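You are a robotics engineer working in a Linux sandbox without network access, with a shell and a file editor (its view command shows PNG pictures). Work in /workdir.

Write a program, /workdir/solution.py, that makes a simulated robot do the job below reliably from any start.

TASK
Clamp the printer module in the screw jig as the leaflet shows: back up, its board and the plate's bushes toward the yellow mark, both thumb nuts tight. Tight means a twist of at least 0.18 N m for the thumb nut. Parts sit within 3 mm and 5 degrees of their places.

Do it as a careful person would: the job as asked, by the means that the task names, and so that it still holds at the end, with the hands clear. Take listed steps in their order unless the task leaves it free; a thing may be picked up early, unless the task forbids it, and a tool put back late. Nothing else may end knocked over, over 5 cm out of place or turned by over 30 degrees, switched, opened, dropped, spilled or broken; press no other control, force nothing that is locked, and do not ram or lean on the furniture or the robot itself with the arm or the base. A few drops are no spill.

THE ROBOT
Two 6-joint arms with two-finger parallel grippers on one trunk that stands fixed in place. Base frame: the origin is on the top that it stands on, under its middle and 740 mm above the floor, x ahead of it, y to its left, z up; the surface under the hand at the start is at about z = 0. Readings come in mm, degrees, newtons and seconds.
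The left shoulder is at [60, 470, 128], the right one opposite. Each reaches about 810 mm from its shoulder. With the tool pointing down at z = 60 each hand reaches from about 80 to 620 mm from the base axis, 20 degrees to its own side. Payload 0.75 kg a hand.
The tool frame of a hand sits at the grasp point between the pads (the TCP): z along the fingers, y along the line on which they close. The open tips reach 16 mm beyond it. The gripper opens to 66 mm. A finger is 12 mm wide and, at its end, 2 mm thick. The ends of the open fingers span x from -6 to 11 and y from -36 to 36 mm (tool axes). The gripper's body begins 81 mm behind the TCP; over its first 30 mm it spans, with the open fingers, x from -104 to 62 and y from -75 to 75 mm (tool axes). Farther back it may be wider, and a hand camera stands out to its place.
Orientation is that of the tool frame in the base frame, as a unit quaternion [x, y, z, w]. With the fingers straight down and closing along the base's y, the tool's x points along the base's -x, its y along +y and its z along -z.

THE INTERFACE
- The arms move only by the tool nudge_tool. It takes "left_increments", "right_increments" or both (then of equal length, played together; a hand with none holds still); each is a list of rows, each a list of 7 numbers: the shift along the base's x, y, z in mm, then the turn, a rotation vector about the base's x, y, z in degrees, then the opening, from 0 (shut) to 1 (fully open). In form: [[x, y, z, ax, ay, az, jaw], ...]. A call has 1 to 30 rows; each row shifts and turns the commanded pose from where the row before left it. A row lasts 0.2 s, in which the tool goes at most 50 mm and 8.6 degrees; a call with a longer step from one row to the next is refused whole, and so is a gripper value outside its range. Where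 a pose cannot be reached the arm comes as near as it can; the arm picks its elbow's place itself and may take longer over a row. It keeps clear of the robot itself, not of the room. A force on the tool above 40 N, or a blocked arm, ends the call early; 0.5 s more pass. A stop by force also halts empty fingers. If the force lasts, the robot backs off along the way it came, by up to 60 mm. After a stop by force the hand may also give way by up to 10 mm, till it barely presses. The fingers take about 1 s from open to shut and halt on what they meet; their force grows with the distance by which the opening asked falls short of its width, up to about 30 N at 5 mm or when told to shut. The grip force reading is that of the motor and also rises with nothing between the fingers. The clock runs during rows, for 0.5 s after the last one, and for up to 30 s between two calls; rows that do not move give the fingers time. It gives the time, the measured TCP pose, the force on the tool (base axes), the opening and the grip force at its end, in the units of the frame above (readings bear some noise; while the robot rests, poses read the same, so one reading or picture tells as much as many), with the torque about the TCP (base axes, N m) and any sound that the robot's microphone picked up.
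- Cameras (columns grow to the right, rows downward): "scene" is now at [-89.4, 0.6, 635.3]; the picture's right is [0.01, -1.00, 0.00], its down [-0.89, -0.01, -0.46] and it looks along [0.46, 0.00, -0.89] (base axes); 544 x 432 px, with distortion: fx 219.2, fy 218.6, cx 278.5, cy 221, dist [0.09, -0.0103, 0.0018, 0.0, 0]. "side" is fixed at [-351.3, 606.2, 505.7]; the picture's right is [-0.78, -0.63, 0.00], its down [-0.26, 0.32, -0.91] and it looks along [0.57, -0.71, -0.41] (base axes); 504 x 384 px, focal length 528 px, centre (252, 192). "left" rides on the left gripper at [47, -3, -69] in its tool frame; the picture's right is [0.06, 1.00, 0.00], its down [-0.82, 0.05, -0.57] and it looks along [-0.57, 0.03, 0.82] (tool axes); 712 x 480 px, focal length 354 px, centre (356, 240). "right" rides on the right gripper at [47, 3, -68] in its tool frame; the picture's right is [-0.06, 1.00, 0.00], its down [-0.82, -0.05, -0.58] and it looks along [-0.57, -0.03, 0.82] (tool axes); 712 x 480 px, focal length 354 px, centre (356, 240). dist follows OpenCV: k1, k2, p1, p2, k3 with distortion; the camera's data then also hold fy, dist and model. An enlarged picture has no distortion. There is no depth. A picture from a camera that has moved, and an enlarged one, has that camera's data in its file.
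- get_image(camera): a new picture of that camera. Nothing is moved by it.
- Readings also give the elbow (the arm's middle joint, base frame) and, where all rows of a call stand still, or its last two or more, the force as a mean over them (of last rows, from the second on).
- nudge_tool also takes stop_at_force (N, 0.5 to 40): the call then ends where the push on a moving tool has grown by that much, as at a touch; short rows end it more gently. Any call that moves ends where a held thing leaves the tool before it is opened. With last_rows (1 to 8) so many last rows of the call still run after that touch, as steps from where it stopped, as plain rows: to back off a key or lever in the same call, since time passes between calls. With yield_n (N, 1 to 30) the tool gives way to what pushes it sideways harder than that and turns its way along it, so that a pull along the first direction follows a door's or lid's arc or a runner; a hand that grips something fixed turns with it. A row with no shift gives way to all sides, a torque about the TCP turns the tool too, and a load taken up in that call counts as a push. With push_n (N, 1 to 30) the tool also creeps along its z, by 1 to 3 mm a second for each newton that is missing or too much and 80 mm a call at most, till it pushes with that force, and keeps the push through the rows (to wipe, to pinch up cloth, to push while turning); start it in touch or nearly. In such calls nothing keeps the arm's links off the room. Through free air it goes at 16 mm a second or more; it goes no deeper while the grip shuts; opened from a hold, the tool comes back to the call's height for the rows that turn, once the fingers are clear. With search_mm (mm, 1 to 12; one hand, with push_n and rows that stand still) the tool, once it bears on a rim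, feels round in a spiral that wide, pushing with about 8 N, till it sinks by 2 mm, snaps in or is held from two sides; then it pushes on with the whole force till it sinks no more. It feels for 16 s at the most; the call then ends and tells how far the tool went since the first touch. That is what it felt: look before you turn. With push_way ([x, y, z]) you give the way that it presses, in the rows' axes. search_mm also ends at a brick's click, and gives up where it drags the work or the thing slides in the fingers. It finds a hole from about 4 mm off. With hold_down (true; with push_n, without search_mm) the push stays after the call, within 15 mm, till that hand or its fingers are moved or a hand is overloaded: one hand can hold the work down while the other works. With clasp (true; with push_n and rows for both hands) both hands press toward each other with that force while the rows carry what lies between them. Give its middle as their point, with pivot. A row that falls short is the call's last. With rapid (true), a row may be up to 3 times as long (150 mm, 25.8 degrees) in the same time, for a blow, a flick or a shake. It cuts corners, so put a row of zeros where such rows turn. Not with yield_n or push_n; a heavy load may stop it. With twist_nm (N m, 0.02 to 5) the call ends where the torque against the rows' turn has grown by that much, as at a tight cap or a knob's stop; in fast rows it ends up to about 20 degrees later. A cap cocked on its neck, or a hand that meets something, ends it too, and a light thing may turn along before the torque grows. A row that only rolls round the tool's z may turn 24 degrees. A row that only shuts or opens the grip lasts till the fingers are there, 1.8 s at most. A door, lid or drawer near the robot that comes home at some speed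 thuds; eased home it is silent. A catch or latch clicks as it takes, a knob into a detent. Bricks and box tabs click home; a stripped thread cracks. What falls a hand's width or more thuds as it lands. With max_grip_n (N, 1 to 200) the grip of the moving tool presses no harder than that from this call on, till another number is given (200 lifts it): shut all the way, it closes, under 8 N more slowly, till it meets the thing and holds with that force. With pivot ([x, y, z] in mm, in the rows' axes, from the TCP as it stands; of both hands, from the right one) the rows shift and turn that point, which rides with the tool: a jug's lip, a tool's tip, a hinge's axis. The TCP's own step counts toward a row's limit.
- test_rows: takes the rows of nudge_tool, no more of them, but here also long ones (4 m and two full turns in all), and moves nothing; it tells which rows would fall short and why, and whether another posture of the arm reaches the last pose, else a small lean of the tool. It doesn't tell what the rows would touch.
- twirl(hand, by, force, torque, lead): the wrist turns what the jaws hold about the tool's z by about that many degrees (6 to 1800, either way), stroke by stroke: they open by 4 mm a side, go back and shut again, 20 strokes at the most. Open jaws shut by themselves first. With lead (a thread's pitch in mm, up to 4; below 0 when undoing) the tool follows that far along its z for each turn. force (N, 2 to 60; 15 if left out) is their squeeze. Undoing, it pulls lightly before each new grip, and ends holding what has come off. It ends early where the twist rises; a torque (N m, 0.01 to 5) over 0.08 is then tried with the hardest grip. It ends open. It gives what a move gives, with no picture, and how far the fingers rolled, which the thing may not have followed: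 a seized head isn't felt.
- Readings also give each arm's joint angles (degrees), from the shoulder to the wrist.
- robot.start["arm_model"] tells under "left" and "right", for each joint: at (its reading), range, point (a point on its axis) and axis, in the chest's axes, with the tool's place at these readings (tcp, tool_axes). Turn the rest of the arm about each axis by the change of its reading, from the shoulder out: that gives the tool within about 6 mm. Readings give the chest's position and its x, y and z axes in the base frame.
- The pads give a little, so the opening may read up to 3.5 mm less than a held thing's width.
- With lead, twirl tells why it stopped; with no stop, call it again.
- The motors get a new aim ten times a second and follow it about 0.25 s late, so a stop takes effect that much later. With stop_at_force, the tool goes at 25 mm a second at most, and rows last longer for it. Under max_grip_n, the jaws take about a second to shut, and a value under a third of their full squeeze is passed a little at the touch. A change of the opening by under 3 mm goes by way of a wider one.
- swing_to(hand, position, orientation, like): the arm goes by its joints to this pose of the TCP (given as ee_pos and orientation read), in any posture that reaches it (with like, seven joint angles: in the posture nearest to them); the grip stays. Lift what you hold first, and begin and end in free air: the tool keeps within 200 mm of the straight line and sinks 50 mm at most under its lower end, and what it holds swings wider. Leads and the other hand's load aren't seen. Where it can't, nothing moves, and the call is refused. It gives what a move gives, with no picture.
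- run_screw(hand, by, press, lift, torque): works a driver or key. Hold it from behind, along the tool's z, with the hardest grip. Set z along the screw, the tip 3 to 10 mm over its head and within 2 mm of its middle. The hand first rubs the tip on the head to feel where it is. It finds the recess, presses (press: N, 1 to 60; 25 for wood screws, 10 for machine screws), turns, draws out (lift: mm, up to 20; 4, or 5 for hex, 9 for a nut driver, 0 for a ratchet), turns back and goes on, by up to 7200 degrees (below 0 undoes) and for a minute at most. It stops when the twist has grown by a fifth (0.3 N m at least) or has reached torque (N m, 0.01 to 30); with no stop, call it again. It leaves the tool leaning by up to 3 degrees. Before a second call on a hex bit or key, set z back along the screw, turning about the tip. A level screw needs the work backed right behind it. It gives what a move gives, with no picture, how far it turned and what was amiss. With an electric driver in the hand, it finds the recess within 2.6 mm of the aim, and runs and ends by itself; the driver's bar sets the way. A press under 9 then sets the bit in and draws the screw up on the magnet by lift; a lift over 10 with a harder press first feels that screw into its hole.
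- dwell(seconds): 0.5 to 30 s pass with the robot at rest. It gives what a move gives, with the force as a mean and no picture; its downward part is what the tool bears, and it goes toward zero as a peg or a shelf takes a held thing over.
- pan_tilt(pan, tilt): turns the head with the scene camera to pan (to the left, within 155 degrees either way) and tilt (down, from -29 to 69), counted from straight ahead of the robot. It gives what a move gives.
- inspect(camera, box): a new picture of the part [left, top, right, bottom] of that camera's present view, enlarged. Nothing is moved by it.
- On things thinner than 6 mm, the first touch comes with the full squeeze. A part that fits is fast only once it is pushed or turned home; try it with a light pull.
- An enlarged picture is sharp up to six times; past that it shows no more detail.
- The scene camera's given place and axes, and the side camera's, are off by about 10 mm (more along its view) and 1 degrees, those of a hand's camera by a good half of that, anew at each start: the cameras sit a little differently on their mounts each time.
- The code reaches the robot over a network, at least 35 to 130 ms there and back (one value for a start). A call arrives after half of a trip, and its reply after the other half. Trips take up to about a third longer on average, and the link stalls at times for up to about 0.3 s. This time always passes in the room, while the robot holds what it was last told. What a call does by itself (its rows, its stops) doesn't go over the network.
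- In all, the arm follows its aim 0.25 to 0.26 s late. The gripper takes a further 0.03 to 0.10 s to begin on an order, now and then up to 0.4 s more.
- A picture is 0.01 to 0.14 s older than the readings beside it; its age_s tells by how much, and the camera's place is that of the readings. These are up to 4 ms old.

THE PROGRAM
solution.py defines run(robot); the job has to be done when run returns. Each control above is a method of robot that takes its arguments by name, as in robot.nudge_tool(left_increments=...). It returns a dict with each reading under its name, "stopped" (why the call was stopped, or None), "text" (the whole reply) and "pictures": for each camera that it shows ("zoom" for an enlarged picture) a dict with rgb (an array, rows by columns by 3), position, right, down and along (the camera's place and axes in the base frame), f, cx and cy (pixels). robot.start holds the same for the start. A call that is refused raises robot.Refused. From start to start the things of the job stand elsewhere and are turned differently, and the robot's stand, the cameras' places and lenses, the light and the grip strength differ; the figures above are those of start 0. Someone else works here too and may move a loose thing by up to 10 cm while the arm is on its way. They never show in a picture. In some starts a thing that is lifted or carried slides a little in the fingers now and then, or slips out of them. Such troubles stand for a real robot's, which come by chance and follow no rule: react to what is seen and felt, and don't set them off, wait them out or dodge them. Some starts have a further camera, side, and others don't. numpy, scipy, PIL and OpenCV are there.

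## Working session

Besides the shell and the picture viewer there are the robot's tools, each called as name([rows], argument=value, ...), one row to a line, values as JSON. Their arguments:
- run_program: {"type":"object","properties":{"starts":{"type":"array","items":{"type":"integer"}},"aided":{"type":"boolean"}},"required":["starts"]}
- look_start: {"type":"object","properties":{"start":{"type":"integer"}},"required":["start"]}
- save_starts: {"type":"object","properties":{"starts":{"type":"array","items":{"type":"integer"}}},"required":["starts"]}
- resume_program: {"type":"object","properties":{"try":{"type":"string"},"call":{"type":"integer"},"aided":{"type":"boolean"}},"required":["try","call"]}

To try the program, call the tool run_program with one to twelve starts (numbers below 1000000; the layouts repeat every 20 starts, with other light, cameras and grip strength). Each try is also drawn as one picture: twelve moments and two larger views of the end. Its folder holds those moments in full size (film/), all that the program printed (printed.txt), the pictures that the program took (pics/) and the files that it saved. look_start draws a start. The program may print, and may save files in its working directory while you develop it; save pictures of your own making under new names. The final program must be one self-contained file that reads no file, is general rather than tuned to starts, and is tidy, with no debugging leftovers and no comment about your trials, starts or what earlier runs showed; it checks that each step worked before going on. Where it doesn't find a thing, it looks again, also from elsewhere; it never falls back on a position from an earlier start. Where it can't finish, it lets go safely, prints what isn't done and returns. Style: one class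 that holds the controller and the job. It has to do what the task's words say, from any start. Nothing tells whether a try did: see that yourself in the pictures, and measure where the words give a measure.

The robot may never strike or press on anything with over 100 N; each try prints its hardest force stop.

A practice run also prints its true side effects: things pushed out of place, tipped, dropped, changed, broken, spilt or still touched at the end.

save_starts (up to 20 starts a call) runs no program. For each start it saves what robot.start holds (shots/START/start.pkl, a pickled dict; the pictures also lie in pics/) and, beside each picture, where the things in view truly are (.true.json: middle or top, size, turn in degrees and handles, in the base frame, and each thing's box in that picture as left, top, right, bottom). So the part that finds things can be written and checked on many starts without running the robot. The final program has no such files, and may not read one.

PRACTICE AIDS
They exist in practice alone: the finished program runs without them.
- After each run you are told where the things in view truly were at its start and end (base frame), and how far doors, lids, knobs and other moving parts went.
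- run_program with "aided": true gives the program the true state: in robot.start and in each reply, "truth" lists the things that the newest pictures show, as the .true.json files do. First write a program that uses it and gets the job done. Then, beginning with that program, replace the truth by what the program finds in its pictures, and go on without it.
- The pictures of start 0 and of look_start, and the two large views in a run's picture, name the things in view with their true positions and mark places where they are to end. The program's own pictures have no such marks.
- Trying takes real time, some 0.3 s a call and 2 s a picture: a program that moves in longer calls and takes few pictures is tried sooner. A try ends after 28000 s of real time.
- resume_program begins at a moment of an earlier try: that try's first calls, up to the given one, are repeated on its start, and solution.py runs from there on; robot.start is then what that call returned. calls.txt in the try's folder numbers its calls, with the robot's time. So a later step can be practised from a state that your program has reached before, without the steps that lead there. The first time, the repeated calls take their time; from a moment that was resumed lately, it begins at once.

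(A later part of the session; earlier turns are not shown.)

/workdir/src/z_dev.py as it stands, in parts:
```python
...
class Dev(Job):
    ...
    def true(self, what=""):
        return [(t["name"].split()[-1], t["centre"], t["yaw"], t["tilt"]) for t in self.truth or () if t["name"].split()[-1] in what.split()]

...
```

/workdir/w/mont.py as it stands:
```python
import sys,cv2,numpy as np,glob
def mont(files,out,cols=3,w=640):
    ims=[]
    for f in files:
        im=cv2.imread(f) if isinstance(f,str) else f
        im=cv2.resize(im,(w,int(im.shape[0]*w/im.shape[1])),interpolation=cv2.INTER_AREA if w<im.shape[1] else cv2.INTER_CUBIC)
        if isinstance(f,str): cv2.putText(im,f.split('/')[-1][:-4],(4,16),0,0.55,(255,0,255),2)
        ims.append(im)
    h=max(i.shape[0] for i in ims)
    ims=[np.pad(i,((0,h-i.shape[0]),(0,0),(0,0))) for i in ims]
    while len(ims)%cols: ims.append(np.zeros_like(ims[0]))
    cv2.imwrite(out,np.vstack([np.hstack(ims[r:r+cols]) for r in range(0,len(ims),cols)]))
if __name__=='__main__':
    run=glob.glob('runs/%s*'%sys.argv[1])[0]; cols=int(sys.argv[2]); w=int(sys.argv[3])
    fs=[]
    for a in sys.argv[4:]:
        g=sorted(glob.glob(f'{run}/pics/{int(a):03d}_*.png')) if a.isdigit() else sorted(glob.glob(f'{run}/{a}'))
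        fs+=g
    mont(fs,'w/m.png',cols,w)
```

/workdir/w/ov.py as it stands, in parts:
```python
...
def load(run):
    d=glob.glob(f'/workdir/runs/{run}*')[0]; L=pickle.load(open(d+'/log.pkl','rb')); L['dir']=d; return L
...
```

```bash
cd /workdir && grep -v "  step" runs/013_start1/printed.txt | cut -c1-220 | sed -n 1,200p
```

```text
[1|2] swing left [  1.38 277.7   30.79   0.     1.49   0.01]
[2|3] swing right [ -32.47 -194.68    8.47   -0.      1.26    0.23]
[5|4]   see jig s sup 1.0 n 394 sur 1.58 [ 1.68  8.02 -9.6  -0.19  1.16 -0.34] 
[5|4]   see jig s sup 0.67 n 324 sur 1.71 [-1.7  -7.84 -9.89  0.66 -1.16 -0.39] 
[6|4]   see nest s sup 0.98 n 236 sur 0.79 [ 0.11 -2.26  1.52  0.32 -0.2   2.65] 
[7|4]   see module s sup 0.52 n 45 sur 1.18 [-4.13 15.03 -0.05  0.04 -0.01 -2.  ] BAD
[7|4]   see module s sup 0.95 n 39 sur 0.77 [ 5.94 -7.56 -0.05 -0.06 -0.02 -1.83] 
[8|4]   see plate s sup 0.89 n 253 sur 1.78 [17.31 -2.66  1.13 -0.06  0.47 -2.2 ] 
[9|4]   see nut 1 s sup 0.93 n 51 sur 0.34 [ 2.06 -3.51 -0.22  0.   -0.03  0.35] 
[10|4]   see nut 2 s sup 0.95 n 52 sur 0.1 [-0.56 -0.67 -0.07  0.01  0.   -0.15] 
[11|12] grip left 20 -> 20.0 0.1
[12|12]   see left l sup 0.89 n 204 sur 1.53 [-0.01  1.12  6.37  0.51  0.18 -0.02] 
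[13|14] grip left 66 -> 65.7 0.0
[14|14]   see left l sup 0.88 n 210 sur 0.76 [ 0.31  0.03 -0.6   0.21  0.01 -0.1 ] 
[15|16] grip right 20 -> 19.8 0.0
[16|16]   see right r sup 1.0 n 267 sur 1.97 [ 1.59  5.6  -1.87 -0.8  -0.2  -0.2 ] 
[17|18] grip right 66 -> 66.1 0.1
[18|18]   see right r sup 0.9 n 242 sur 1.07 [-0.32  0.    0.84 -0.21 -0.08 -0.02] 
[18|18] checkpoint 
[18|18] PLAN nest [370.37 234.98   0.  ] left cost 1.71 grasp [-43.7  -26.15  23.94] [-0.    0.98  0.21] to jig [ 0.  0. 12.] 1.9s
[20|22]   see nest l sup 0.89 n 164 sur 2.11 [ 17.4  -24.35   1.03  -2.56  -3.07  -3.99] 
[23|25]   see nest l sup 0.96 n 239 sur 2.26 [-1.35 -3.15  0.49  1.99 -1.24  0.12] 
[27|30]   see nest l sup 0.97 n 215 sur 1.71 [ 0.42 -1.16  1.49  0.84 -0.16 -0.04] 
[33|39] grip left 0 -> 11.5 25.1
[35|40]   see nest l sup 0.74 n 105 sur 1.58 [-1.51 -1.46 -0.33 -0.66 -0.57  0.97] 
[40|52]   see nest l sup 0.84 n 120 sur 0.69 [-0.05 -0.32 -0.41 -0.23 -0.04  0.14] 
[40|52]   see jig l sup 0.98 n 63 sur 2.02 [-0.19  7.65 -2.75  0.27  0.43 -0.18] 
[40|52]   true [('nest', [345.0, -88.0, 89.0], -90.0, 1)] est [332.63 -91.53  76.18] off [-1.35 30.78 64.21 -0.73 -0.11  0.21]
[42|54]   see nest l sup 0.86 n 118 sur 0.45 [-0.07 -0.13 -0.28 -0.23 -0.05 -0.02] 
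[42|54]   see jig l sup 0.91 n 104 sur 1.27 [-1.04  1.15 -0.97 -0.2   0.08 -0.3 ] 
[42|54]   true [('nest', [284.0, -117.0, 88.0], -90.0, 1)] est [ 271.88 -120.74   75.65] off [ 27.91 -30.28  63.68  -0.35   0.35  -0.08]
[44|56]   see nest l sup 0.86 n 112 sur 0.26 [-0.01 -0.01 -0.16 -0.18  0.01  0.02] 
[44|56]   see jig l sup 1.0 n 52 sur 0.1 [-0.1   0.02 -0.03 -0.01  0.01 -0.01] 
[44|56]   true [('nest', [315.0, -89.0, 88.0], -91.0, 2)] est [303.11 -92.98  75.44] off [-0.32  0.54 63.47  0.02  0.32 -0.02]
[48|60]   see nest l sup 0.79 n 97 sur 0.22 [ 0.02  0.01 -0.06 -0.15  0.09 -0.04] 
[48|60]   see jig l sup 1.0 n 58 sur 0.34 [ 0.21 -0.44  0.17 -0.02 -0.    0.  ] 
[48|60]   true [('nest', [315.0, -92.0, 68.0], -91.0, 2)] est [302.58 -94.4   54.4 ] off [ 1.08  0.03 42.43  0.04  0.01 -0.22]
[48|60]     trim [-1.08 -0.04 -4.93 -0.04 -0.01  0.22] [-0.    0.11  0.  ]
[49|62]     trim [-0.9   0.33 -6.1   0.2  -0.    0.12] [-0.13  0.    0.  ]
[50|64]     trim [-0.77  0.04 -6.02  0.07 -0.13  0.23] [-0. -0.  0.]
[50|64]     lower [ 0.78 -0.04 43.51 -0.07  0.13 -0.23] -1.54 [2.2, -6.9, 0.5]
[51|65]     lower [ 0.03 -0.4  37.41 -0.19  0.48 -0.25] 0.04 [-1.9, 6.3, 0.0]
[52|67]     lower [ 0.22 -0.71 34.8  -0.3   0.49 -0.22] 0.25 [-0.9, 3.4, 4.9]
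[53|68]     lower [ 0.04 -0.42 34.32 -0.3   0.59 -0.1 ] 0.24 [-2.2, 6.1, 7.0]
[54|69]     lower [ 0.33  0.57 33.98  0.16 -0.12  0.25] -2.77 [4.8, -17.6, 3.5]
[55|71]     lower [ 0.19  0.85 34.08  0.16 -0.13  0.36] 0.37 [-2.1, 1.8, 8.4]
[56|72]     lower [-1.11  0.66 25.6  -0.07  0.56  0.48] 0.01 [2.2, -2.1, 4.0]
[57|74]     lower [-1.42  0.34 22.39 -0.18  0.67  0.64] 0.19 [1.3, -2.8, 3.0]
[58|75]     lower [-1.4   0.24 15.61 -0.39  1.03  0.6 ] -0.12 [-3.9, 14.6, -1.1]
[59|76]     lower [-1.49  0.36 10.82 -0.49  1.26  0.65] -0.1 [-4.0, 11.8, 1.4]
[60|78]     lower [-1.47  0.46  6.64 -0.6   1.5   0.7 ] -0.11 [-1.8, 7.3, 2.0]
[61|79]     lower [-1.72  0.58  2.75 -0.7   1.74  0.63] -0.01 [-1.5, 7.8, 1.8]
[62|80]     lower [-1.3   0.46  0.45 -0.81  1.74  0.65] 0.12 [-1.2, 4.7, 4.6]
[63|82]     lower [-1.15  0.92 -2.33 -0.92  1.85  0.78] 0.1 [-3.5, 12.9, 3.2]
[64|83]     lower [-1.08  1.02 -2.52 -0.92  1.96  0.78] 0.25 [-4.7, 15.0, 4.7]
[65|85]     lower [-1.08  1.02 -2.52 -0.92  1.96  0.78] 0.53 [-1.3, 3.3, 8.9]
[66|86]     lower [-0.97  1.12 -2.51 -0.92  1.96  0.78] 0.77 [-1.5, 0.8, 11.6]
[67|88]     lower [-0.89  1.28 -2.5  -0.81  1.96  0.78] 1.05 [-5.4, 17.4, 9.3]
[69|90] grip left 32 -> 31.6 0.0
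[72|93]   see jig l sup 0.98 n 241 sur 0.73 [-0.32 -0.8  -1.93 -0.3   0.24  0.05] 
[72|93]   see nest l sup 0.96 n 232 sur 1.07 [ 1.06 -1.12 -0.14  0.88 -1.47 -0.91] 
[72|93] placed nest [0.61 0.54 0.77 0.06 0.55 0.11]
[72|93] checkpoint 
[72|93] PLAN module [415.2   51.02  -0.  ] right cost 2.68 grasp [ 2.28  2.3  25.2 ] [ 0.94 -0.   -0.34] to jig [ 0.  -0.5 16.5] 0.5s
[76|108]   see module r sup 0.83 n 69 sur 1.15 [ 2.48 11.7  -3.27  1.66 -0.47  2.28] 
[78|110]   see module r sup 0.77 n 98 sur 2.47 [-2.94  5.19 -0.4  -2.3  -0.38 -0.3 ] 
[80|112]   see module r sup 0.4 n 90 sur 1.36 [-1.33  0.93  0.92 -0.23  0.28 -0.11] BAD
[80|112] TROUBLE the module is not where it was
[82|114] grip right 66 -> 66.1 0.1
[89|125]   see module s sup 0.51 n 43 sur 1.56 [-2.57 18.38 -0.05  0.01 -0.01 -2.41] BAD
[89|125]   see module s sup 0.95 n 40 sur 1.02 [  4.3  -10.91  -0.05  -0.04  -0.01  -2.17] 
[90|125]   see plate s sup 0.87 n 258 sur 1.19 [ 5.51  0.7   1.17 -0.02  0.24 -2.58] 
[91|125]   see nut 1 s sup 0.93 n 52 sur 0.23 [-0.66  1.54 -0.24 -0.   -0.02  0.39] 
[92|125]   see nut 2 s sup 0.95 n 52 sur 0.24 [-2.72 -0.08 -0.09  0.01  0.01 -0.17] 
[92|125] checkpoint 
[92|125] PLAN module [417.98  52.74  -0.  ] left cost 2.89 grasp [-2.28  2.3  25.2 ] [-0.94  0.   -0.34] to jig [ 0.  -0.5 16.5] 0.8s
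[94|136]   see module l sup 0.91 n 82 sur 1.02 [ 1.65  1.97  5.09  0.5  -0.3  -0.35] 
[96|138]   see module l sup 0.69 n 91 sur 0.66 [-0.57 -0.03 -0.19 -0.12 -0.3  -0.14] 
[98|140]   see module l sup 0.62 n 104 sur 0.68 [ 0.16  0.53  0.16 -0.02 -0.24  0.05] 
[104|148] grip left 0 -> 54.6 25.0
[106|150]   see module l sup 0.18 n 23 sur 0.59 [ 0.23 -0.58  0.01  0.29  0.53 -0.38] BAD
[106|150]   see module l sup 0.3 n 63 sur 2.96 [ 5.72  2.09 10.95  3.72 -0.82 -0.13] BAD
[106|150] TROUBLE the module is not in the hand
[113|161]     lower [-0.36 -1.59  1.22 -0.47  0.12 -0.01] -0.1 [-2.9, 4.6, 8.7]
[114|162]     lower [-0.09 -1.08  1.26 -0.45 -0.04  0.15] 0.37 [-12.3, 10.6, 9.2]
[115|164]     lower [ 0.13 -0.48  1.47 -0.46 -0.04  0.14] 0.65 [-4.4, 6.0, 12.9]
[116|165]     lower [ 0.38 -0.03  1.38 -0.36 -0.1   0.16] 1.05 [-7.0, 6.9, 14.1]
[118|167] grip left 66 -> 66.0 0.1
[124|178]   see module s sup 0.51 n 46 sur 1.67 [-2.82 19.08 -0.05  0.   -0.   -3.3 ] BAD
[124|178]   see module s sup 0.93 n 39 sur 1.16 [  4.72 -11.47  -0.04  -0.04   0.    -3.37] 
[125|178]   see plate s sup 0.87 n 258 sur 1.16 [ 6.03  0.9   1.06 -0.01  0.19 -2.6 ] 
[126|178]   see nut 1 s sup 0.95 n 53 sur 0.21 [-0.13  1.6  -0.23  0.   -0.02 -0.  ] 
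[127|178]   see nut 2 s sup 0.95 n 52 sur 0.2 [-2.16 -0.15 -0.08  0.01  0.01 -0.18] 
[127|178] checkpoint 
[127|178] PLAN module [414.08  55.64  -0.  ] left cost 2.98 grasp [-2.28  2.3  25.2 ] [-0.94  0.   -0.34] to jig [ 0.  -0.5 16.5] 0.5s
[129|188]   see module l sup 0.88 n 80 sur 0.35 [ 0.17 -0.7   0.15 -0.12 -0.13 -0.29] 
[131|190]   see module l sup 0.75 n 96 sur 0.66 [-0.1   0.13 -0.54 -0.04 -0.26 -0.24] 
[133|192]   see module l sup 0.62 n 107 sur 0.62 [-0.05 -0.04 -0.47 -0.07 -0.28 -0.15] 
[138|199] grip left 0 -> 24.5 25.1
[140|201] TROUBLE the module is not in the hand
[142|203] grip left 66 -> 66.0 0.0
[148|213]   see module s sup 0.59 n 48 sur 0.58 [ 1.21  6.98 -0.02 -0.01  0.    0.09] 
[152|213]   see plate s sup 0.89 n 244 sur 1.08 [ 5.98  0.81  0.92 -0.09  0.18 -2.63] 
[153|213]   see nut 1 s sup 0.95 n 52 sur 0.2 [-0.27  1.59 -0.2   0.   -0.02 -0.22] 
[154|213]   see nut 2 s sup 0.97 n 54 sur 0.44 [-5.19 -0.17 -0.08 -0.    0.02 -0.01] 
[154|213] checkpoint 
[157|223]   see module s sup 0.6 n 47 sur 0.57 [ 1.33  6.78 -0.   -0.03 -0.02  0.13] 
[161|223]   see plate s sup 0.88 n 258 sur 1.09 [ 6.03  0.71  0.88  0.02  0.16 -2.63] 
[162|223]   see nut 1 s sup 0.93 n 52 sur 0.19 [-0.17  1.56 -0.18  0.   -0.01 -0.09] 
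[163|223]   see nut 2 s sup 0.98 n 55 sur 0.43 [-5.07 -0.26 -0.08 -0.    0.02 -0.02] 
[163|223] PLAN module [426.93  70.4   -0.  ] left cost 0.09 grasp [-3.4  2.3 25. ] [ 1. -0. -0.] to None [177.   0.   0.] 36.7s
[165|250]   see module l sup 0.04 n 2 sur 0.2 [ 0.7  -0.73  0.1  -0.08 -0.02  0.06] BAD
[165|250] TROUBLE the module is not where it was
[167|252] grip left 66 -> 66.0 0.1
[171|259]   see module s sup 0.61 n 48 sur 0.56 [ 1.28  6.58 -0.   -0.03 -0.03  0.12] 
[175|259]   see plate s sup 0.87 n 257 sur 1.09 [ 6.1   0.65  0.84  0.03  0.16 -2.65] 
[176|259]   see nut 1 s sup 0.93 n 52 sur 0.18 [-0.02  1.64 -0.15 -0.   -0.01  0.23] 
[177|259]   see nut 2 s sup 0.98 n 55 sur 0.42 [-4.98 -0.35 -0.08 -0.    0.01 -0.  ] 
[177|259] checkpoint 
[180|269]   see module s sup 0.59 n 47 sur 0.54 [ 1.22  6.41 -0.   -0.02 -0.03  0.09] 
[184|269]   see plate s sup 0.89 n 243 sur 1.03 [ 6.2   0.63  0.75 -0.06  0.15 -2.68] 
[185|269]   see nut 1 s sup 0.93 n 52 sur 0.18 [ 0.03  1.64 -0.14 -0.   -0.01  0.27] 
[186|269]   see nut 2 s sup 0.98 n 55 sur 0.42 [-4.91 -0.45 -0.08 -0.    0.01 -0.08] 
[186|269] PLAN module [427.17  70.14  -0.  ] left cost 0.09 grasp [-3.4  2.3 25. ] [ 1. -0. -0.] to None [177.   0.   0.] 30.8s
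[188|291]   see module l sup 0.0 n 0 sur 0.02 [ 0.03 -0.09  0.04 -0.01  0.    0.  ] BAD
[188|291] TROUBLE the module is not where it was
[190|293] grip left 66 -> 66.0 0.0
[194|300]   see module s sup 0.59 n 47 sur 0.52 [ 1.18  6.25 -0.    0.   -0.03  0.04] 
[198|300]   see plate s sup 0.89 n 243 sur 1.03 [ 6.23  0.57  0.72 -0.06  0.14 -2.69] 
[199|300]   see nut 1 s sup 0.93 n 52 sur 0.19 [ 0.07  1.66 -0.12 -0.01 -0.01  0.41] 
[200|300]   see nut 2 s sup 0.97 n 54 sur 0.46 [-4.83  2.48 -0.08 -0.    0.01 -0.01] 
[200|300] checkpoint 
[203|310]   see module s sup 0.59 n 47 sur 0.51 [ 1.12  6.06 -0.01  0.   -0.03  0.03] 
[205|310]   see module s sup 0.5 n 36 sur 1.54 [13.62 -9.47 -0.26  0.04 -0.01  4.21] BAD
[207|310]   see plate s sup 0.89 n 243 sur 1.01 [ 6.26  0.46  0.69 -0.04  0.14 -2.7 ] 
[208|310]   see nut 1 s sup 0.93 n 52 sur 0.18 [ 0.08  1.62 -0.12 -0.01 -0.01  0.36] 
[209|310]   see nut 2 s sup 0.97 n 54 sur 0.45 [-4.79  2.36 -0.07 -0.    0.01  0.05] 
[209|310] PLAN module [427.41  69.85  -0.  ] left cost 0.09 grasp [-3.4  2.3 25. ] [ 1. -0. -0.] to None [177.   0.   0.] 36.4s
[211|337]   see module l sup 0.05 n 3 sur 0.38 [ 0.77  2.41 -1.76  0.44 -0.13 -0.05] BAD
[211|337] TROUBLE the module is not where it was
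[213|339] grip left 66 -> 66.0 0.0
[217|346]   see module s sup 0.6 n 48 sur 0.68 [ 3.57  7.39 -0.    0.   -0.03 -0.04] 
[221|346]   see plate s sup 0.87 n 241 sur 1.01 [ 6.27  0.31  0.67 -0.04  0.13 -2.74] 
[222|346]   see nut 1 s sup 0.93 n 52 sur 0.17 [ 0.08  1.58 -0.11 -0.01 -0.01  0.26] 
[223|346]   see nut 2 s sup 0.97 n 54 sur 0.44 [-4.75  2.21 -0.07 -0.    0.01  0.06] 
[223|346] checkpoint 
[226|354]   see module s sup 0.6 n 48 sur 0.66 [ 3.52  7.2  -0.01 -0.01 -0.02 -0.02] 
[230|354]   see plate s sup 0.86 n 240 sur 1.0 [ 6.29  0.17  0.65 -0.04  0.13 -2.75] 
[231|354]   see nut 1 s sup 0.92 n 50 sur 0.16 [ 0.09  1.52 -0.11 -0.01 -0.01  0.12] 
[232|354]   see nut 2 s sup 0.97 n 54 sur 0.43 [-4.72  2.06 -0.07  0.    0.01  0.04] 
[232|354] PLAN module [427.61  69.48  -0.  ] left cost 0.09 grasp [-3.4  2.3 25. ] [ 1. -0. -0.] to None [177.   0.   0.] 29.5s
[234|376]   see module l sup 0.04 n 2 sur 0.25 [ 0.29  1.94 -1.3   0.34 -0.08 -0.04] BAD
[234|376] TROUBLE the module is not where it was
[236|378] grip left 66 -> 66.0 0.0
[240|385]   see module s sup 0.6 n 48 sur 0.65 [ 3.44  7.04 -0.01 -0.01 -0.02 -0.02] 
[244|385]   see plate s sup 0.87 n 241 sur 1.0 [ 6.3   0.06  0.63 -0.04  0.13 -2.78] 
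[245|385]   see nut 1 s sup 0.92 n 51 sur 0.17 [ 0.1   1.47 -0.1  -0.01 -0.01  0.37] 
[246|385]   see nut 2 s sup 0.97 n 54 sur 0.43 [-4.69  1.96 -0.07 -0.01  0.01 -0.03] 
[246|385] checkpoint 
[249|393]   see module s sup 0.61 n 48 sur 0.63 [ 3.36  6.88 -0.01 -0.01 -0.02 -0.08] 
[253|393]   see plate s sup 0.87 n 241 sur 1.0 [ 6.31 -0.04  0.62 -0.03  0.12 -2.8 ] 
[254|393]   see nut 1 s sup 0.92 n 51 sur 0.17 [ 0.11  1.43 -0.1  -0.01 -0.    0.41] 
[255|393]   see nut 2 s sup 0.97 n 54 sur 0.42 [-4.66  1.84 -0.07 -0.01  0.01 -0.05] 
[255|393] PLAN module [427.8   69.21  -0.  ] left cost 0.09 grasp [-3.4  2.3 25. ] [ 1. -0. -0.] to None [177.   0.   0.] 42.7s
[257|422]   see module l sup 0.11 n 9 sur 1.08 [-2.8   9.49 -6.54  1.58 -0.2  -0.63] BAD
[257|422] TROUBLE the module is not where it was
[259|424] grip left 66 -> 66.0 0.0
[263|431]   see module s sup 0.63 n 49 sur 0.62 [ 3.28  6.74 -0.01 -0.01 -0.03 -0.11] 
[267|431]   see plate s sup 0.86 n 240 sur 0.85 [ 2.24  0.94  0.58 -0.04  0.12 -2.83] 
[268|431]   see nut 1 s sup 0.93 n 52 sur 0.16 [ 0.16  1.36 -0.09 -0.01 -0.    0.39] 
[269|431]   see nut 2 s sup 0.97 n 54 sur 0.41 [-4.58  1.72 -0.07 -0.01  0.01 -0.07] 
[269|431] checkpoint 
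[272|441]   see module s sup 0.61 n 48 sur 0.61 [ 3.23  6.57 -0.01 -0.01 -0.02 -0.12] 
[276|441]   see plate s sup 0.86 n 240 sur 0.84 [ 2.32  0.86  0.57 -0.03  0.12 -2.85] 
[277|441]   see nut 1 s sup 0.92 n 52 sur 0.14 [ 0.11  1.1  -0.11  0.   -0.    0.24] 
[278|441]   see nut 2 s sup 0.97 n 54 sur 0.41 [-4.51  1.58 -0.07 -0.01  0.01 -0.05] 
[278|441] PLAN module [428.02  68.96  -0.  ] left cost 0.09 grasp [-3.4  2.3 25. ] [ 1. -0. -0.] to None [177.   0.   0.] 41.2s
[280|472]   see module l sup 0.02 n 1 sur 0.05 [ 0.11 -0.49  0.24 -0.08  0.01  0.02] BAD
[280|472] TROUBLE the module is not where it was
[282|474] grip left 66 -> 66.0 0.0
[286|481]   see module s sup 0.61 n 48 sur 0.59 [ 3.19  6.41 -0.01 -0.01 -0.02 -0.15] 
[290|481]   see plate s sup 0.85 n 239 sur 0.85 [ 2.37  0.8   0.56 -0.04  0.12 -2.86] 
[291|481]   see nut 1 s sup 0.94 n 53 sur 0.15 [ 0.16  1.03 -0.1  -0.    0.    0.38] 
[292|481]   see nut 2 s sup 0.95 n 53 sur 0.4 [-4.45  1.52 -0.06 -0.01  0.01  0.01] 
[292|481] checkpoint 
[295|492]   see module s sup 0.58 n 46 sur 0.57 [ 3.07  6.13  0.01 -0.01 -0.03 -0.07] 
[299|492]   see plate s sup 0.87 n 238 sur 0.83 [ 2.5   0.79  0.53 -0.01  0.14 -2.87] 
[300|492]   see nut 1 s sup 0.94 n 53 sur 0.14 [ 0.19  0.97 -0.1  -0.    0.    0.35] 
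[301|492]   see nut 2 s sup 0.97 n 54 sur 0.39 [-4.39  1.4  -0.07 -0.01  0.01 -0.03] 
[301|492] PLAN module [428.32  68.61  -0.  ] left cost 0.09 grasp [-3.4  2.3 25. ] [ 1. -0. -0.] to None [177.   0.   0.] 40.7s
[303|523]   see module l sup 0.13 n 12 sur 1.76 [-18.83  10.24   3.06   0.75   0.96  -1.36] BAD
[303|523] TROUBLE the module is not where it was
[305|525] grip left 66 -> 66.0 0.1
[309|532]   see module s sup 0.57 n 46 sur 0.56 [ 2.99  6.    0.01 -0.01 -0.03 -0.07] 
[313|532]   see plate s sup 0.87 n 237 sur 0.83 [ 2.55  0.74  0.52 -0.    0.14 -2.89] 
[314|532]   see nut 1 s sup 0.93 n 51 sur 0.28 [-2.89  1.01 -0.09  0.   -0.01 -0.38] 
[315|532]   see nut 2 s sup 0.97 n 54 sur 0.38 [-4.3   1.34 -0.06 -0.01  0.01  0.04] 
[315|532] checkpoint 
[318|543]   see module s sup 0.58 n 46 sur 0.55 [ 3.01  5.86  0.01 -0.01 -0.03 -0.08] 
[322|543]   see plate s sup 0.87 n 237 sur 0.83 [ 2.64  0.71  0.51 -0.    0.13 -2.9 ] 
```

View /workdir/start0/pics/000_scene.png

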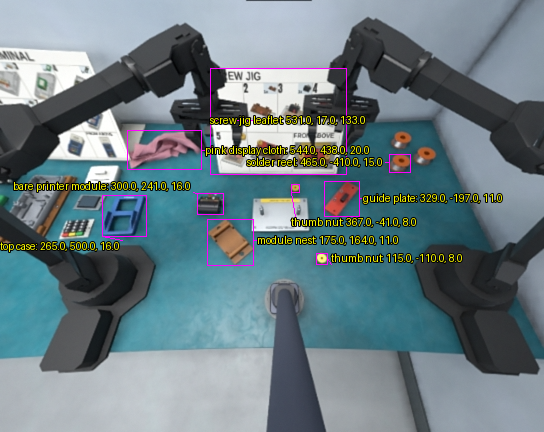

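```bash
cd /workdir && python3 w/ov.py 013_start1 3 600 78:module 80:module 96:module 98:module 106:module 133:module && cp w/m.png w/m1.png && python3 w/mont.py 013_start1 2 700 v098.jpg v106.jpg v133.jpg v140.jpg; grep "  step\|grip" runs/013_start1/printed.txt | awk -F'[[|]' '$2>=97 && $2<=141' | cut -c1-200
```

```text
[97|140]     step l 38.9 left [ 1.59 -1.13  2.   -0.4  -0.21  0.25] lag [ 0.07 -0.17 -0.11  0.36 -0.41 -0.25] F [1.8, -1.1, 4.0]
[99|141]     step l 6.2 left [ 0.24  0.15 -0.79  0.03  0.23  0.13] lag [-0.09  0.07 -0.17  0.38 -0.14 -0.23] F [-2.2, 1.6, 5.8]
[100|143]     step l 22.8 left [-3.46  1.59 -8.35  1.05  0.84  0.06] lag [0.18 0.71 0.07 0.   0.06 0.19] F [4.3, -3.1, 9.9]
[101|144]     step l 9.2 left [-3.37  1.49 -7.94  1.04  0.84  0.05] lag [ 0.32  0.85  0.03 -0.5   0.6   0.79] F [3.5, -3.0, 9.0]
[102|146]     step l 8.8 left [-2.73  1.3  -7.18  0.74  0.77 -0.27] lag [ 0.24  0.98 -0.01 -0.35  0.69  0.39] F [1.0, 1.4, 9.1]
[104|148] grip left 0 -> 54.6 25.0
[105|150]     step l 25.0 left [-0.15  0.09 -0.31 -0.09  0.09 -0.12] lag [ 0.05 -2.97 -0.7  -0.15  0.42  0.21] F [0.3, -0.8, -6.8]
[107|153]     step l 20.0 left [ 0.06 -0.97  0.6  -0.3  -0.01 -0.17] lag [ 0.03 -2.96 -0.83 -0.01  0.37  0.07] F [0.3, -1.3, -6.9]
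[108|154]     step l 33.7 left [ 0.24 -0.3  -0.92 -0.29 -0.    0.09] lag [-0.04 -3.07 -0.36  0.04 -0.08  0.06] F [0.0, -1.3, -6.0]
[109|156]     step l 55.7 left [ 0.8  -0.12  7.09 -0.53 -0.8  -0.11] lag [-0.01 -0.65  0.47  0.1  -0.48 -0.37] F [2.5, -1.6, 5.1]
[110|157]     step l 7.1 left [ 0.07  0.07  1.1  -0.19  0.04 -0.11] lag [-0.09 -3.11  0.15  0.05 -0.19 -0.45] F [14.4, -13.4, -2.2]
[111|158]     step l 7.3 left [ 0.08 -0.84  6.56 -0.33 -0.25 -0.28] lag [ 0.01 -0.29 -0.18  0.2   0.25 -0.38] F [1.6, -1.4, 3.8]
[112|160]     step l 1.1 left [ 0.89 -0.91  3.02 -0.12 -0.18  0.26] lag [ 0.04 -0.44 -0.17  0.08 -0.11  0.11] F [3.4, -2.4, 3.4]
[113|161]     step l 4.5 left [ 1.06 -1.06  0.83 -0.36 -0.33  0.01] lag [ 0.03  0.12  0.19  0.18 -0.64 -0.07] F [-2.9, 4.6, 8.7]
[118|167] grip left 66 -> 66.0 0.1
[119|169]     step l 20.0 left [-0.15  0.49 -1.53  0.01  0.18 -0.02] lag [-0.01 -2.95 -0.51  0.01  0.22  0.01] F [3.7, -3.6, -5.3]
[120|171]     step l 54.4 left [-0.58  0.45 -2.25 -0.05  0.32  0.25] lag [-0.09 -3.05 -0.03  0.17 -0.09  0.14] F [-1.3, 0.0, -6.7]
[121|177]     step l 355.3 left [ 0.4  -1.01 -0.56  0.13  0.24  0.44] lag [ 0.17 -1.71 -0.06 -0.03  0.26  0.74] F [7.6, -2.8, 0.1]
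[128|188]     step l 316.6 left [ 0.09 -1.49  6.1  -0.68 -0.63 -0.21] lag [ 0.22 -0.32 -0.61  0.3   0.02 -0.48] F [-11.0, 9.2, -2.5]
[130|190]     step l 60.7 left [ 0.77 -0.66  4.6  -0.23 -0.25  0.  ] lag [ 0.17 -0.15 -0.41  0.2   0.1  -0.23] F [2.5, -1.4, 5.0]
[132|192]     step l 36.1 left [ 0.57 -1.42  2.93 -0.11 -0.09  0.12] lag [ 0.24 -0.02 -0.64  0.18  0.23  0.09] F [-0.3, 0.9, 3.5]
[134|193]     step l 5.6 left [-0.34  0.02 -1.79 -0.02  0.23  0.08] lag [ 0.2   0.15 -0.12  0.38 -0.07 -0.35] F [-4.2, 4.3, 6.2]
[135|195]     step l 23.8 left [-4.24  3.65 -8.66  0.93  0.9  -0.07] lag [ 0.25  0.43  0.75  0.15 -0.06 -0.33] F [2.4, -0.8, 9.5]
[136|196]     step l 10.3 left [-0.64  0.26  2.6  -0.16 -0.06  0.62] lag [ 0.25 -0.42  0.57  0.1  -0.43  0.16] F [-0.2, 0.7, 3.2]
[138|199] grip left 0 -> 24.5 25.1
[139|201]     step l 25.0 left [ 1.59 -0.23  0.74  0.08 -0.19 -0.04] lag [ 0.13 -2.7  -1.05 -0.21  0.36  0.33] F [0.2, 0.6, -6.0]
```

View /workdir/w/m1.png

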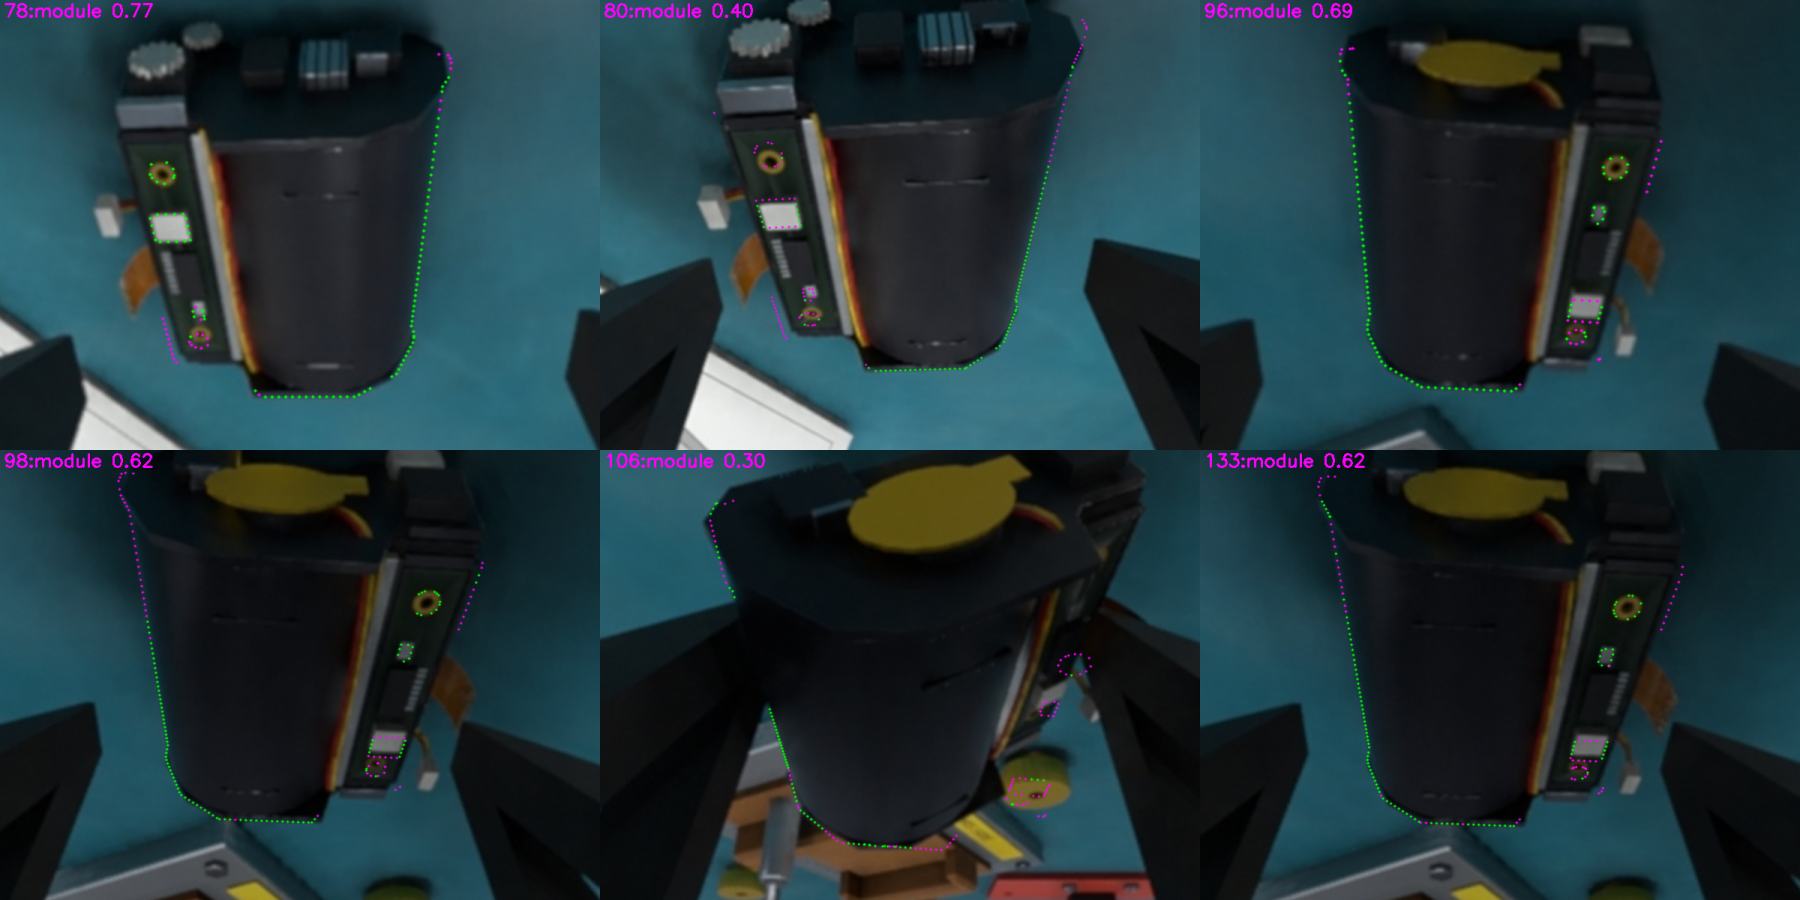

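View /workdir/w/m.png

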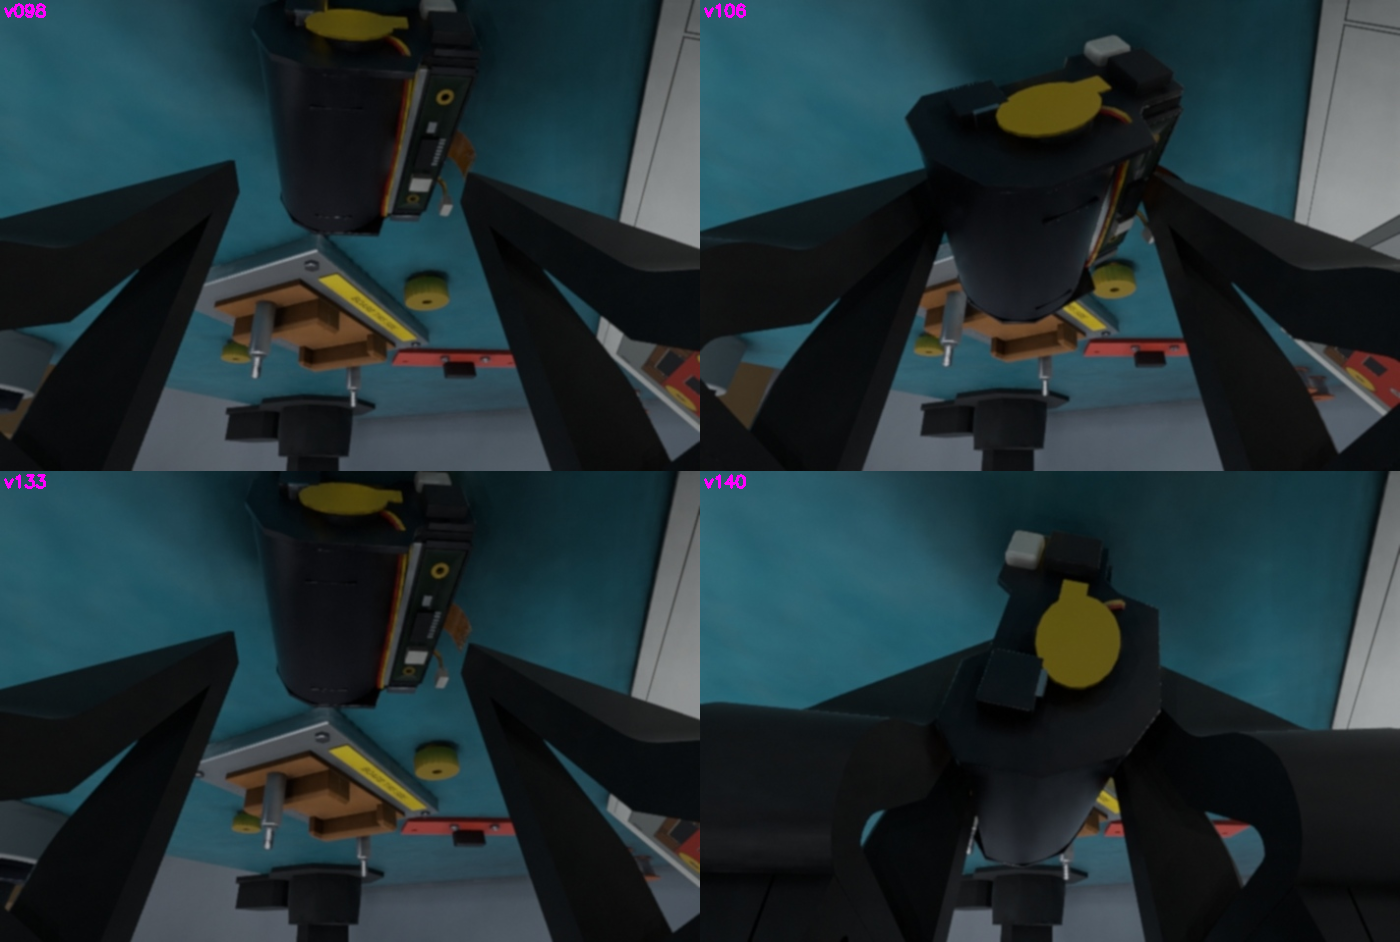

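```bash
cd /workdir && python3 - <<'E'
import json,glob
for f in sorted(glob.glob('shots/0/pics/*scene.true.json')):
    for t in json.load(open(f)) if isinstance(json.load(open(f)),list) else json.load(open(f))['things']:
        print(t)
E
for r in 013_start0 013_start2 013_start3 013_start4; do echo $r; grep -A22 "PLAN module" runs/$r/printed.txt | grep "PLAN\|see\|grip\|step" | cut -c1-170 | tail -14; done
```

```text
{'name': 'module nest', 'centre': [175.0, 164.0, 11.0], 'size': [140.0, 70.0, 21.0], 'yaw': -137.0, 'tilt': 0, 'foot_top_z': [0.0, 21.0], 'box': [207, 219, 253, 265]}
{'name': 'bare printer module', 'centre': [300.0, 241.0, 16.0], 'size': [71.0, 62.0, 32.0], 'yaw': 87.0, 'tilt': 180, 'foot_top_z': [0.0, 32.0], 'box': [197, 193, 223, 214]}
{'name': 'guide plate', 'centre': [329.0, -197.0, 11.0], 'size': [140.0, 47.0, 22.0], 'yaw': -39.0, 'tilt': 0, 'foot_top_z': [0.0, 22.0], 'box': [324, 181, 359, 216]}
{'name': 'thumb nut', 'centre': [115.0, -110.0, 8.0], 'size': [28.0, 28.0, 16.0], 'yaw': 167.0, 'tilt': 0, 'foot_top_z': [0.0, 16.0], 'box': [316, 253, 327, 264]}
{'name': 'thumb nut', 'centre': [367.0, -41.0, 8.0], 'size': [28.0, 28.0, 16.0], 'yaw': 12.0, 'tilt': 0, 'foot_top_z': [0.0, 16.0], 'box': [291, 184, 299, 192]}
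{'name': 'screw jig leaflet', 'centre': [531.0, 17.0, 133.0], 'size': [420.0, 193.0, 265.0], 'yaw': -91.0, 'tilt': 0, 'foot_top_z': [0.0, 265.0], 'box': [210, 68, 346, 174]}
{'name': 'solder reel', 'centre': [465.0, -410.0, 15.0], 'size': [54.0, 54.0, 29.0], 'yaw': 130.0, 'tilt': 0, 'foot_top_z': [0.0, 29.0], 'box': [389, 154, 410, 172]}
{'name': 'top case', 'centre': [265.0, 500.0, 16.0], 'size': [86.0, 139.0, 32.0], 'yaw': -88.0, 'tilt': 0, 'foot_top_z': [0.0, 32.0], 'box': [102, 195, 146, 236]}
{'name': 'pink display cloth', 'centre': [544.0, 438.0, 20.0], 'corners': [[456.0, 539.0, 6.0], [552.0, 313.0, 1.0], [585.0, 303.0, 1.0], [543.0, 542.0, 15.0]], 'top_z': 72.0, 'box': [127, 130, 201, 169]}
013_start0
[84|110]     step l 8.4 left [ 0.22 -0.18 -0.17 -0.16 -0.25 -0.07] lag [-0.17 -0.12  0.12  0.16 -0.29 -0.15] F [-0.9, -1.0, 5.5]
[85|111]     step l 22.2 left [-0.07 -0.21  0.53  0.14  0.1  -0.1 ] lag [-0.12 -0.   -0.19  0.06  0.26 -0.18] F [0.0, 1.2, 2.7]
[87|114] grip left 0 -> 58.7 29.9
[88|115]     step l 25.0 left [ 0.11 -0.09  1.46 -0.23 -0.11  0.02] lag [-0.13 -2.08 -0.68  0.26  0.12 -0.33] F [-0.2, 0.9, -7.9]
[89|115]   see module l sup 0.93 n 197 sur 1.18 [-0.15 -0.54 -0.37 -1.84 -0.32 -0.  ] 
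[90|118]     step l 20.0 left [ 0.29 -0.27  1.1   0.09 -0.08  0.15] lag [-0.06 -1.95 -0.9   0.12  0.36 -0.03] F [-0.1, -0.7, -9.1]
[91|119]     step l 44.9 left [ 1.   -0.78  0.28  0.22  0.1  -0.12] lag [-0.03 -1.58 -1.26  0.03  0.56 -0.09] F [-0.1, 0.0, -8.3]
[92|122]     step l 194.9 left [ 1.05 -0.32  1.18 -0.11 -0.19  0.17] lag [-0.04 -0.09 -1.06 -0.06  0.39  0.05] F [-3.9, 13.0, -3.5]
[93|122]   see module l sup 0.93 n 194 sur 0.39 [-0.03 -0.09  0.06 -0.27  0.09  0.04] 
[93|122]   see jig l sup 1.0 n 104 sur 1.16 [ 1.55 -2.64  1.47 -0.03 -0.45 -0.24] 
[94|124]     step l 59.9 left [-0.04 -1.47  1.34 -0.23 -0.05  0.1 ] lag [-0.15 -0.05 -0.35 -0.    0.12 -0.28] F [0.3, -0.4, 4.1]
[95|124]   see module l sup 0.94 n 202 sur 0.18 [-0.01 -0.05  0.02 -0.13  0.   -0.03] 
[95|124]   see jig l sup 0.96 n 184 sur 0.67 [-0.45 -0.2  -0.2  -0.22 -0.07 -0.23] 
[96|127]     step l 81.1 left [-0.34 -0.36  2.28 -0.43 -0.35 -0.07] lag [ 0.11 -0.54 -0.59  0.07 -0.07  0.04] F [-6.7, 16.5, -3.6]
013_start2
[82|110]     step l 8.8 left [-0.14  0.37 -0.45  0.22  0.26  0.03] lag [ 0.36  0.   -0.02 -0.22 -0.05  0.3 ] F [1.7, -1.5, 7.4]
[83|112]     step l 22.5 left [ 0.41 -0.32 -0.2  -0.2   0.19  0.06] lag [ 0.18 -0.02 -0.02  0.13 -0.24 -0.03] F [1.8, -0.2, 4.4]
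[85|114] grip left 0 -> 58.7 21.1
[86|116]     step l 25.0 left [-1.06  0.63  0.55  0.    0.16 -0.07] lag [ 0.05 -2.24 -0.57 -0.13  0.32 -0.04] F [1.2, -0.9, -8.3]
[87|116]   see module l sup 0.93 n 177 sur 1.49 [ 0.06 -1.4  -0.2  -1.88 -0.39  0.39] 
[88|119]     step l 20.0 left [ 0.68  0.23  0.17 -0.05 -0.1  -0.12] lag [-0.03 -2.16 -0.65 -0.17  0.14 -0.22] F [0.3, -0.6, -7.1]
[89|120]     step l 42.3 left [-0.04 -0.66 -0.01 -0.03  0.18  0.3 ] lag [-0.03 -2.   -0.84 -0.02  0.33  0.01] F [1.4, -1.4, -7.8]
[90|123]     step l 163.5 left [ 0.73 -1.19  0.8  -0.12  0.01 -0.18] lag [ 0.26  0.09 -1.16 -0.16  0.41  0.09] F [-6.8, 11.7, -2.3]
[91|123]   see module l sup 0.91 n 172 sur 0.42 [-0.07 -0.12  0.06 -0.28  0.12  0.06] 
[91|123]   see jig l sup 0.86 n 145 sur 1.76 [ 1.65 -5.1   0.71 -0.36  0.09 -0.49] 
[92|125]     step l 63.3 left [-1.29 -0.07  0.18 -0.11  0.08  0.03] lag [ 0.37 -2.57  0.23  0.14 -0.33  0.32] F [7.2, -12.3, -0.4]
[93|125]   see module l sup 0.9 n 169 sur 0.31 [-0.03 -0.07  0.06 -0.2   0.09  0.  ] 
[93|125]   see jig l sup 0.93 n 166 sur 0.71 [-0.34 -0.55  0.22 -0.12  0.06 -0.13] 
[94|128]     step l 79.9 left [ 1.07  0.08  2.14 -0.1  -0.21 -0.08] lag [ 0.26 -0.16 -1.02 -0.13  0.44  0.16] F [-5.0, 15.0, -3.0]
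013_start3
[68|86]     step l 8.3 left [-0.14  1.57 -0.77 -0.02 -0.07  0.24] lag [-0.28 -0.09  0.23  0.12 -0.36 -0.21] F [0.8, -1.5, 4.8]
[69|87]     step l 1.8 left [ 0.07  1.19 -0.97  0.06 -0.15 -0.01] lag [-0.2  -1.97  0.28 -0.05 -0.48  0.08] F [8.2, -7.5, -2.1]
[70|89]     step l 23.0 left [ 0.48 -0.78 -0.54 -0.21 -0.2  -0.09] lag [-0.17  0.03  0.16 -0.07 -0.66  0.02] F [0.2, -2.0, 4.9]
[72|92] grip left 0 -> 58.9 32.2
[73|94]     step l 25.0 left [ 0.84  0.99 -0.3   0.04 -0.05  0.09] lag [-0.24 -1.91 -0.83  0.02  0.18 -0.19] F [0.6, 0.2, -8.7]
[74|94]   see module l sup 0.86 n 155 sur 1.16 [ 0.22 -1.27 -0.34 -0.93 -0.76  0.47] 
[75|96]     step l 20.0 left [-0.35  0.28 -0.13  0.03 -0.03  0.07] lag [-0.21 -1.97 -0.75 -0.03  0.17 -0.06] F [-0.8, -0.4, -8.0]
[76|98]     step l 41.1 left [ 0.02 -0.2  -0.57  0.04  0.11  0.16] lag [-0.22 -1.8  -0.88  0.02  0.22  0.07] F [-0.3, -1.3, -7.6]
[77|100]     step l 166.2 left [-0.61 -2.38  2.15 -0.12 -0.21 -0.11] lag [ 0.3   0.11 -1.44 -0.2   0.49  0.22] F [-8.2, 13.2, -4.1]
[78|100]   see module l sup 0.89 n 153 sur 0.67 [-0.12 -0.28 -0.13 -0.72  0.14  0.09] 
[78|100]   see jig l sup 0.9 n 162 sur 0.98 [ 0.86 -2.74  0.57 -0.07 -0.07 -0.39] 
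[79|103]     step l 116.1 left [ 0.34 -1.71  2.23 -0.29 -0.18 -0.14] lag [ 0.22 -2.31 -0.28 -0.21 -0.29  0.08] F [6.8, -14.6, -0.4]
[80|103]   see module l sup 0.89 n 157 sur 0.45 [-0.06 -0.11  0.02 -0.41  0.02 -0.02] 
[80|103]   see jig l sup 0.96 n 168 sur 0.66 [-0.79  0.05 -1.2   0.01  0.18  0.07] 
013_start4
[70|91]     step l 7.1 left [-1.65  0.82 -2.61  0.29  0.28 -0.14] lag [ 0.12  0.05  0.14  0.18 -0.19 -0.27] F [1.5, 0.7, 7.2]
[71|92]     step l 3.2 left [-0.13  0.39  2.15 -0.46  0.15  0.3 ] lag [-0.09 -0.37  0.18  0.25 -0.18 -0.43] F [-0.6, 0.3, 2.8]
[72|94]     step l 19.9 left [ 0.31 -0.12  0.87 -0.41  0.07  0.03] lag [-0.38 -0.17  0.08  0.78 -0.25 -0.68] F [3.1, -2.4, 4.9]
[74|96] grip left 0 -> 59.1 23.4
[75|98]     step l 25.0 left [-0.77 -1.04  0.5  -0.39  0.06  0.01] lag [-0.09 -2.63 -0.57  0.21  0.01 -0.18] F [-0.8, -0.4, -7.4]
[76|98]   see module l sup 0.9 n 151 sur 1.32 [ 0.49 -1.39  0.45 -1.46 -0.19 -0.  ] 
[77|101]     step l 20.0 left [ 0.09 -0.34  0.67 -0.02  0.03  0.03] lag [-0.08 -2.55 -0.83 -0.12  0.26  0.07] F [0.7, -1.5, -8.4]
[78|102]     step l 43.8 left [ 0.75 -0.98 -0.05 -0.08  0.04 -0.12] lag [-0.08 -2.3  -1.12 -0.03  0.33 -0.09] F [-1.7, 0.3, -7.4]
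[79|105]     step l 176.8 left [ 0.03 -0.76  2.81 -0.52 -0.31  0.28] lag [ 0.11 -0.61 -0.42 -0.09 -0.38  0.21] F [-11.9, 16.4, -4.2]
[80|105]   see module l sup 0.93 n 153 sur 0.69 [ 0.27 -0.18 -0.08 -0.73  0.04 -0.03] 
[80|105]   see jig l sup 0.91 n 88 sur 0.75 [ 1.09 -0.54  2.11  0.11 -0.11 -0.18] 
[81|107]     step l 61.4 left [-0.33  0.22  0.96 -0.09 -0.18  0.15] lag [ 0.16 -2.78  0.29 -0.26 -0.44  0.32] F [10.5, -14.2, 0.3]
[82|107]   see module l sup 0.97 n 160 sur 0.8 [ 0.23 -0.15 -0.03 -0.68  0.07  0.09] 
[82|107]   see jig l sup 0.99 n 131 sur 0.4 [ 0.08 -0.32 -0.49 -0.15 -0.03  0.02] 
```

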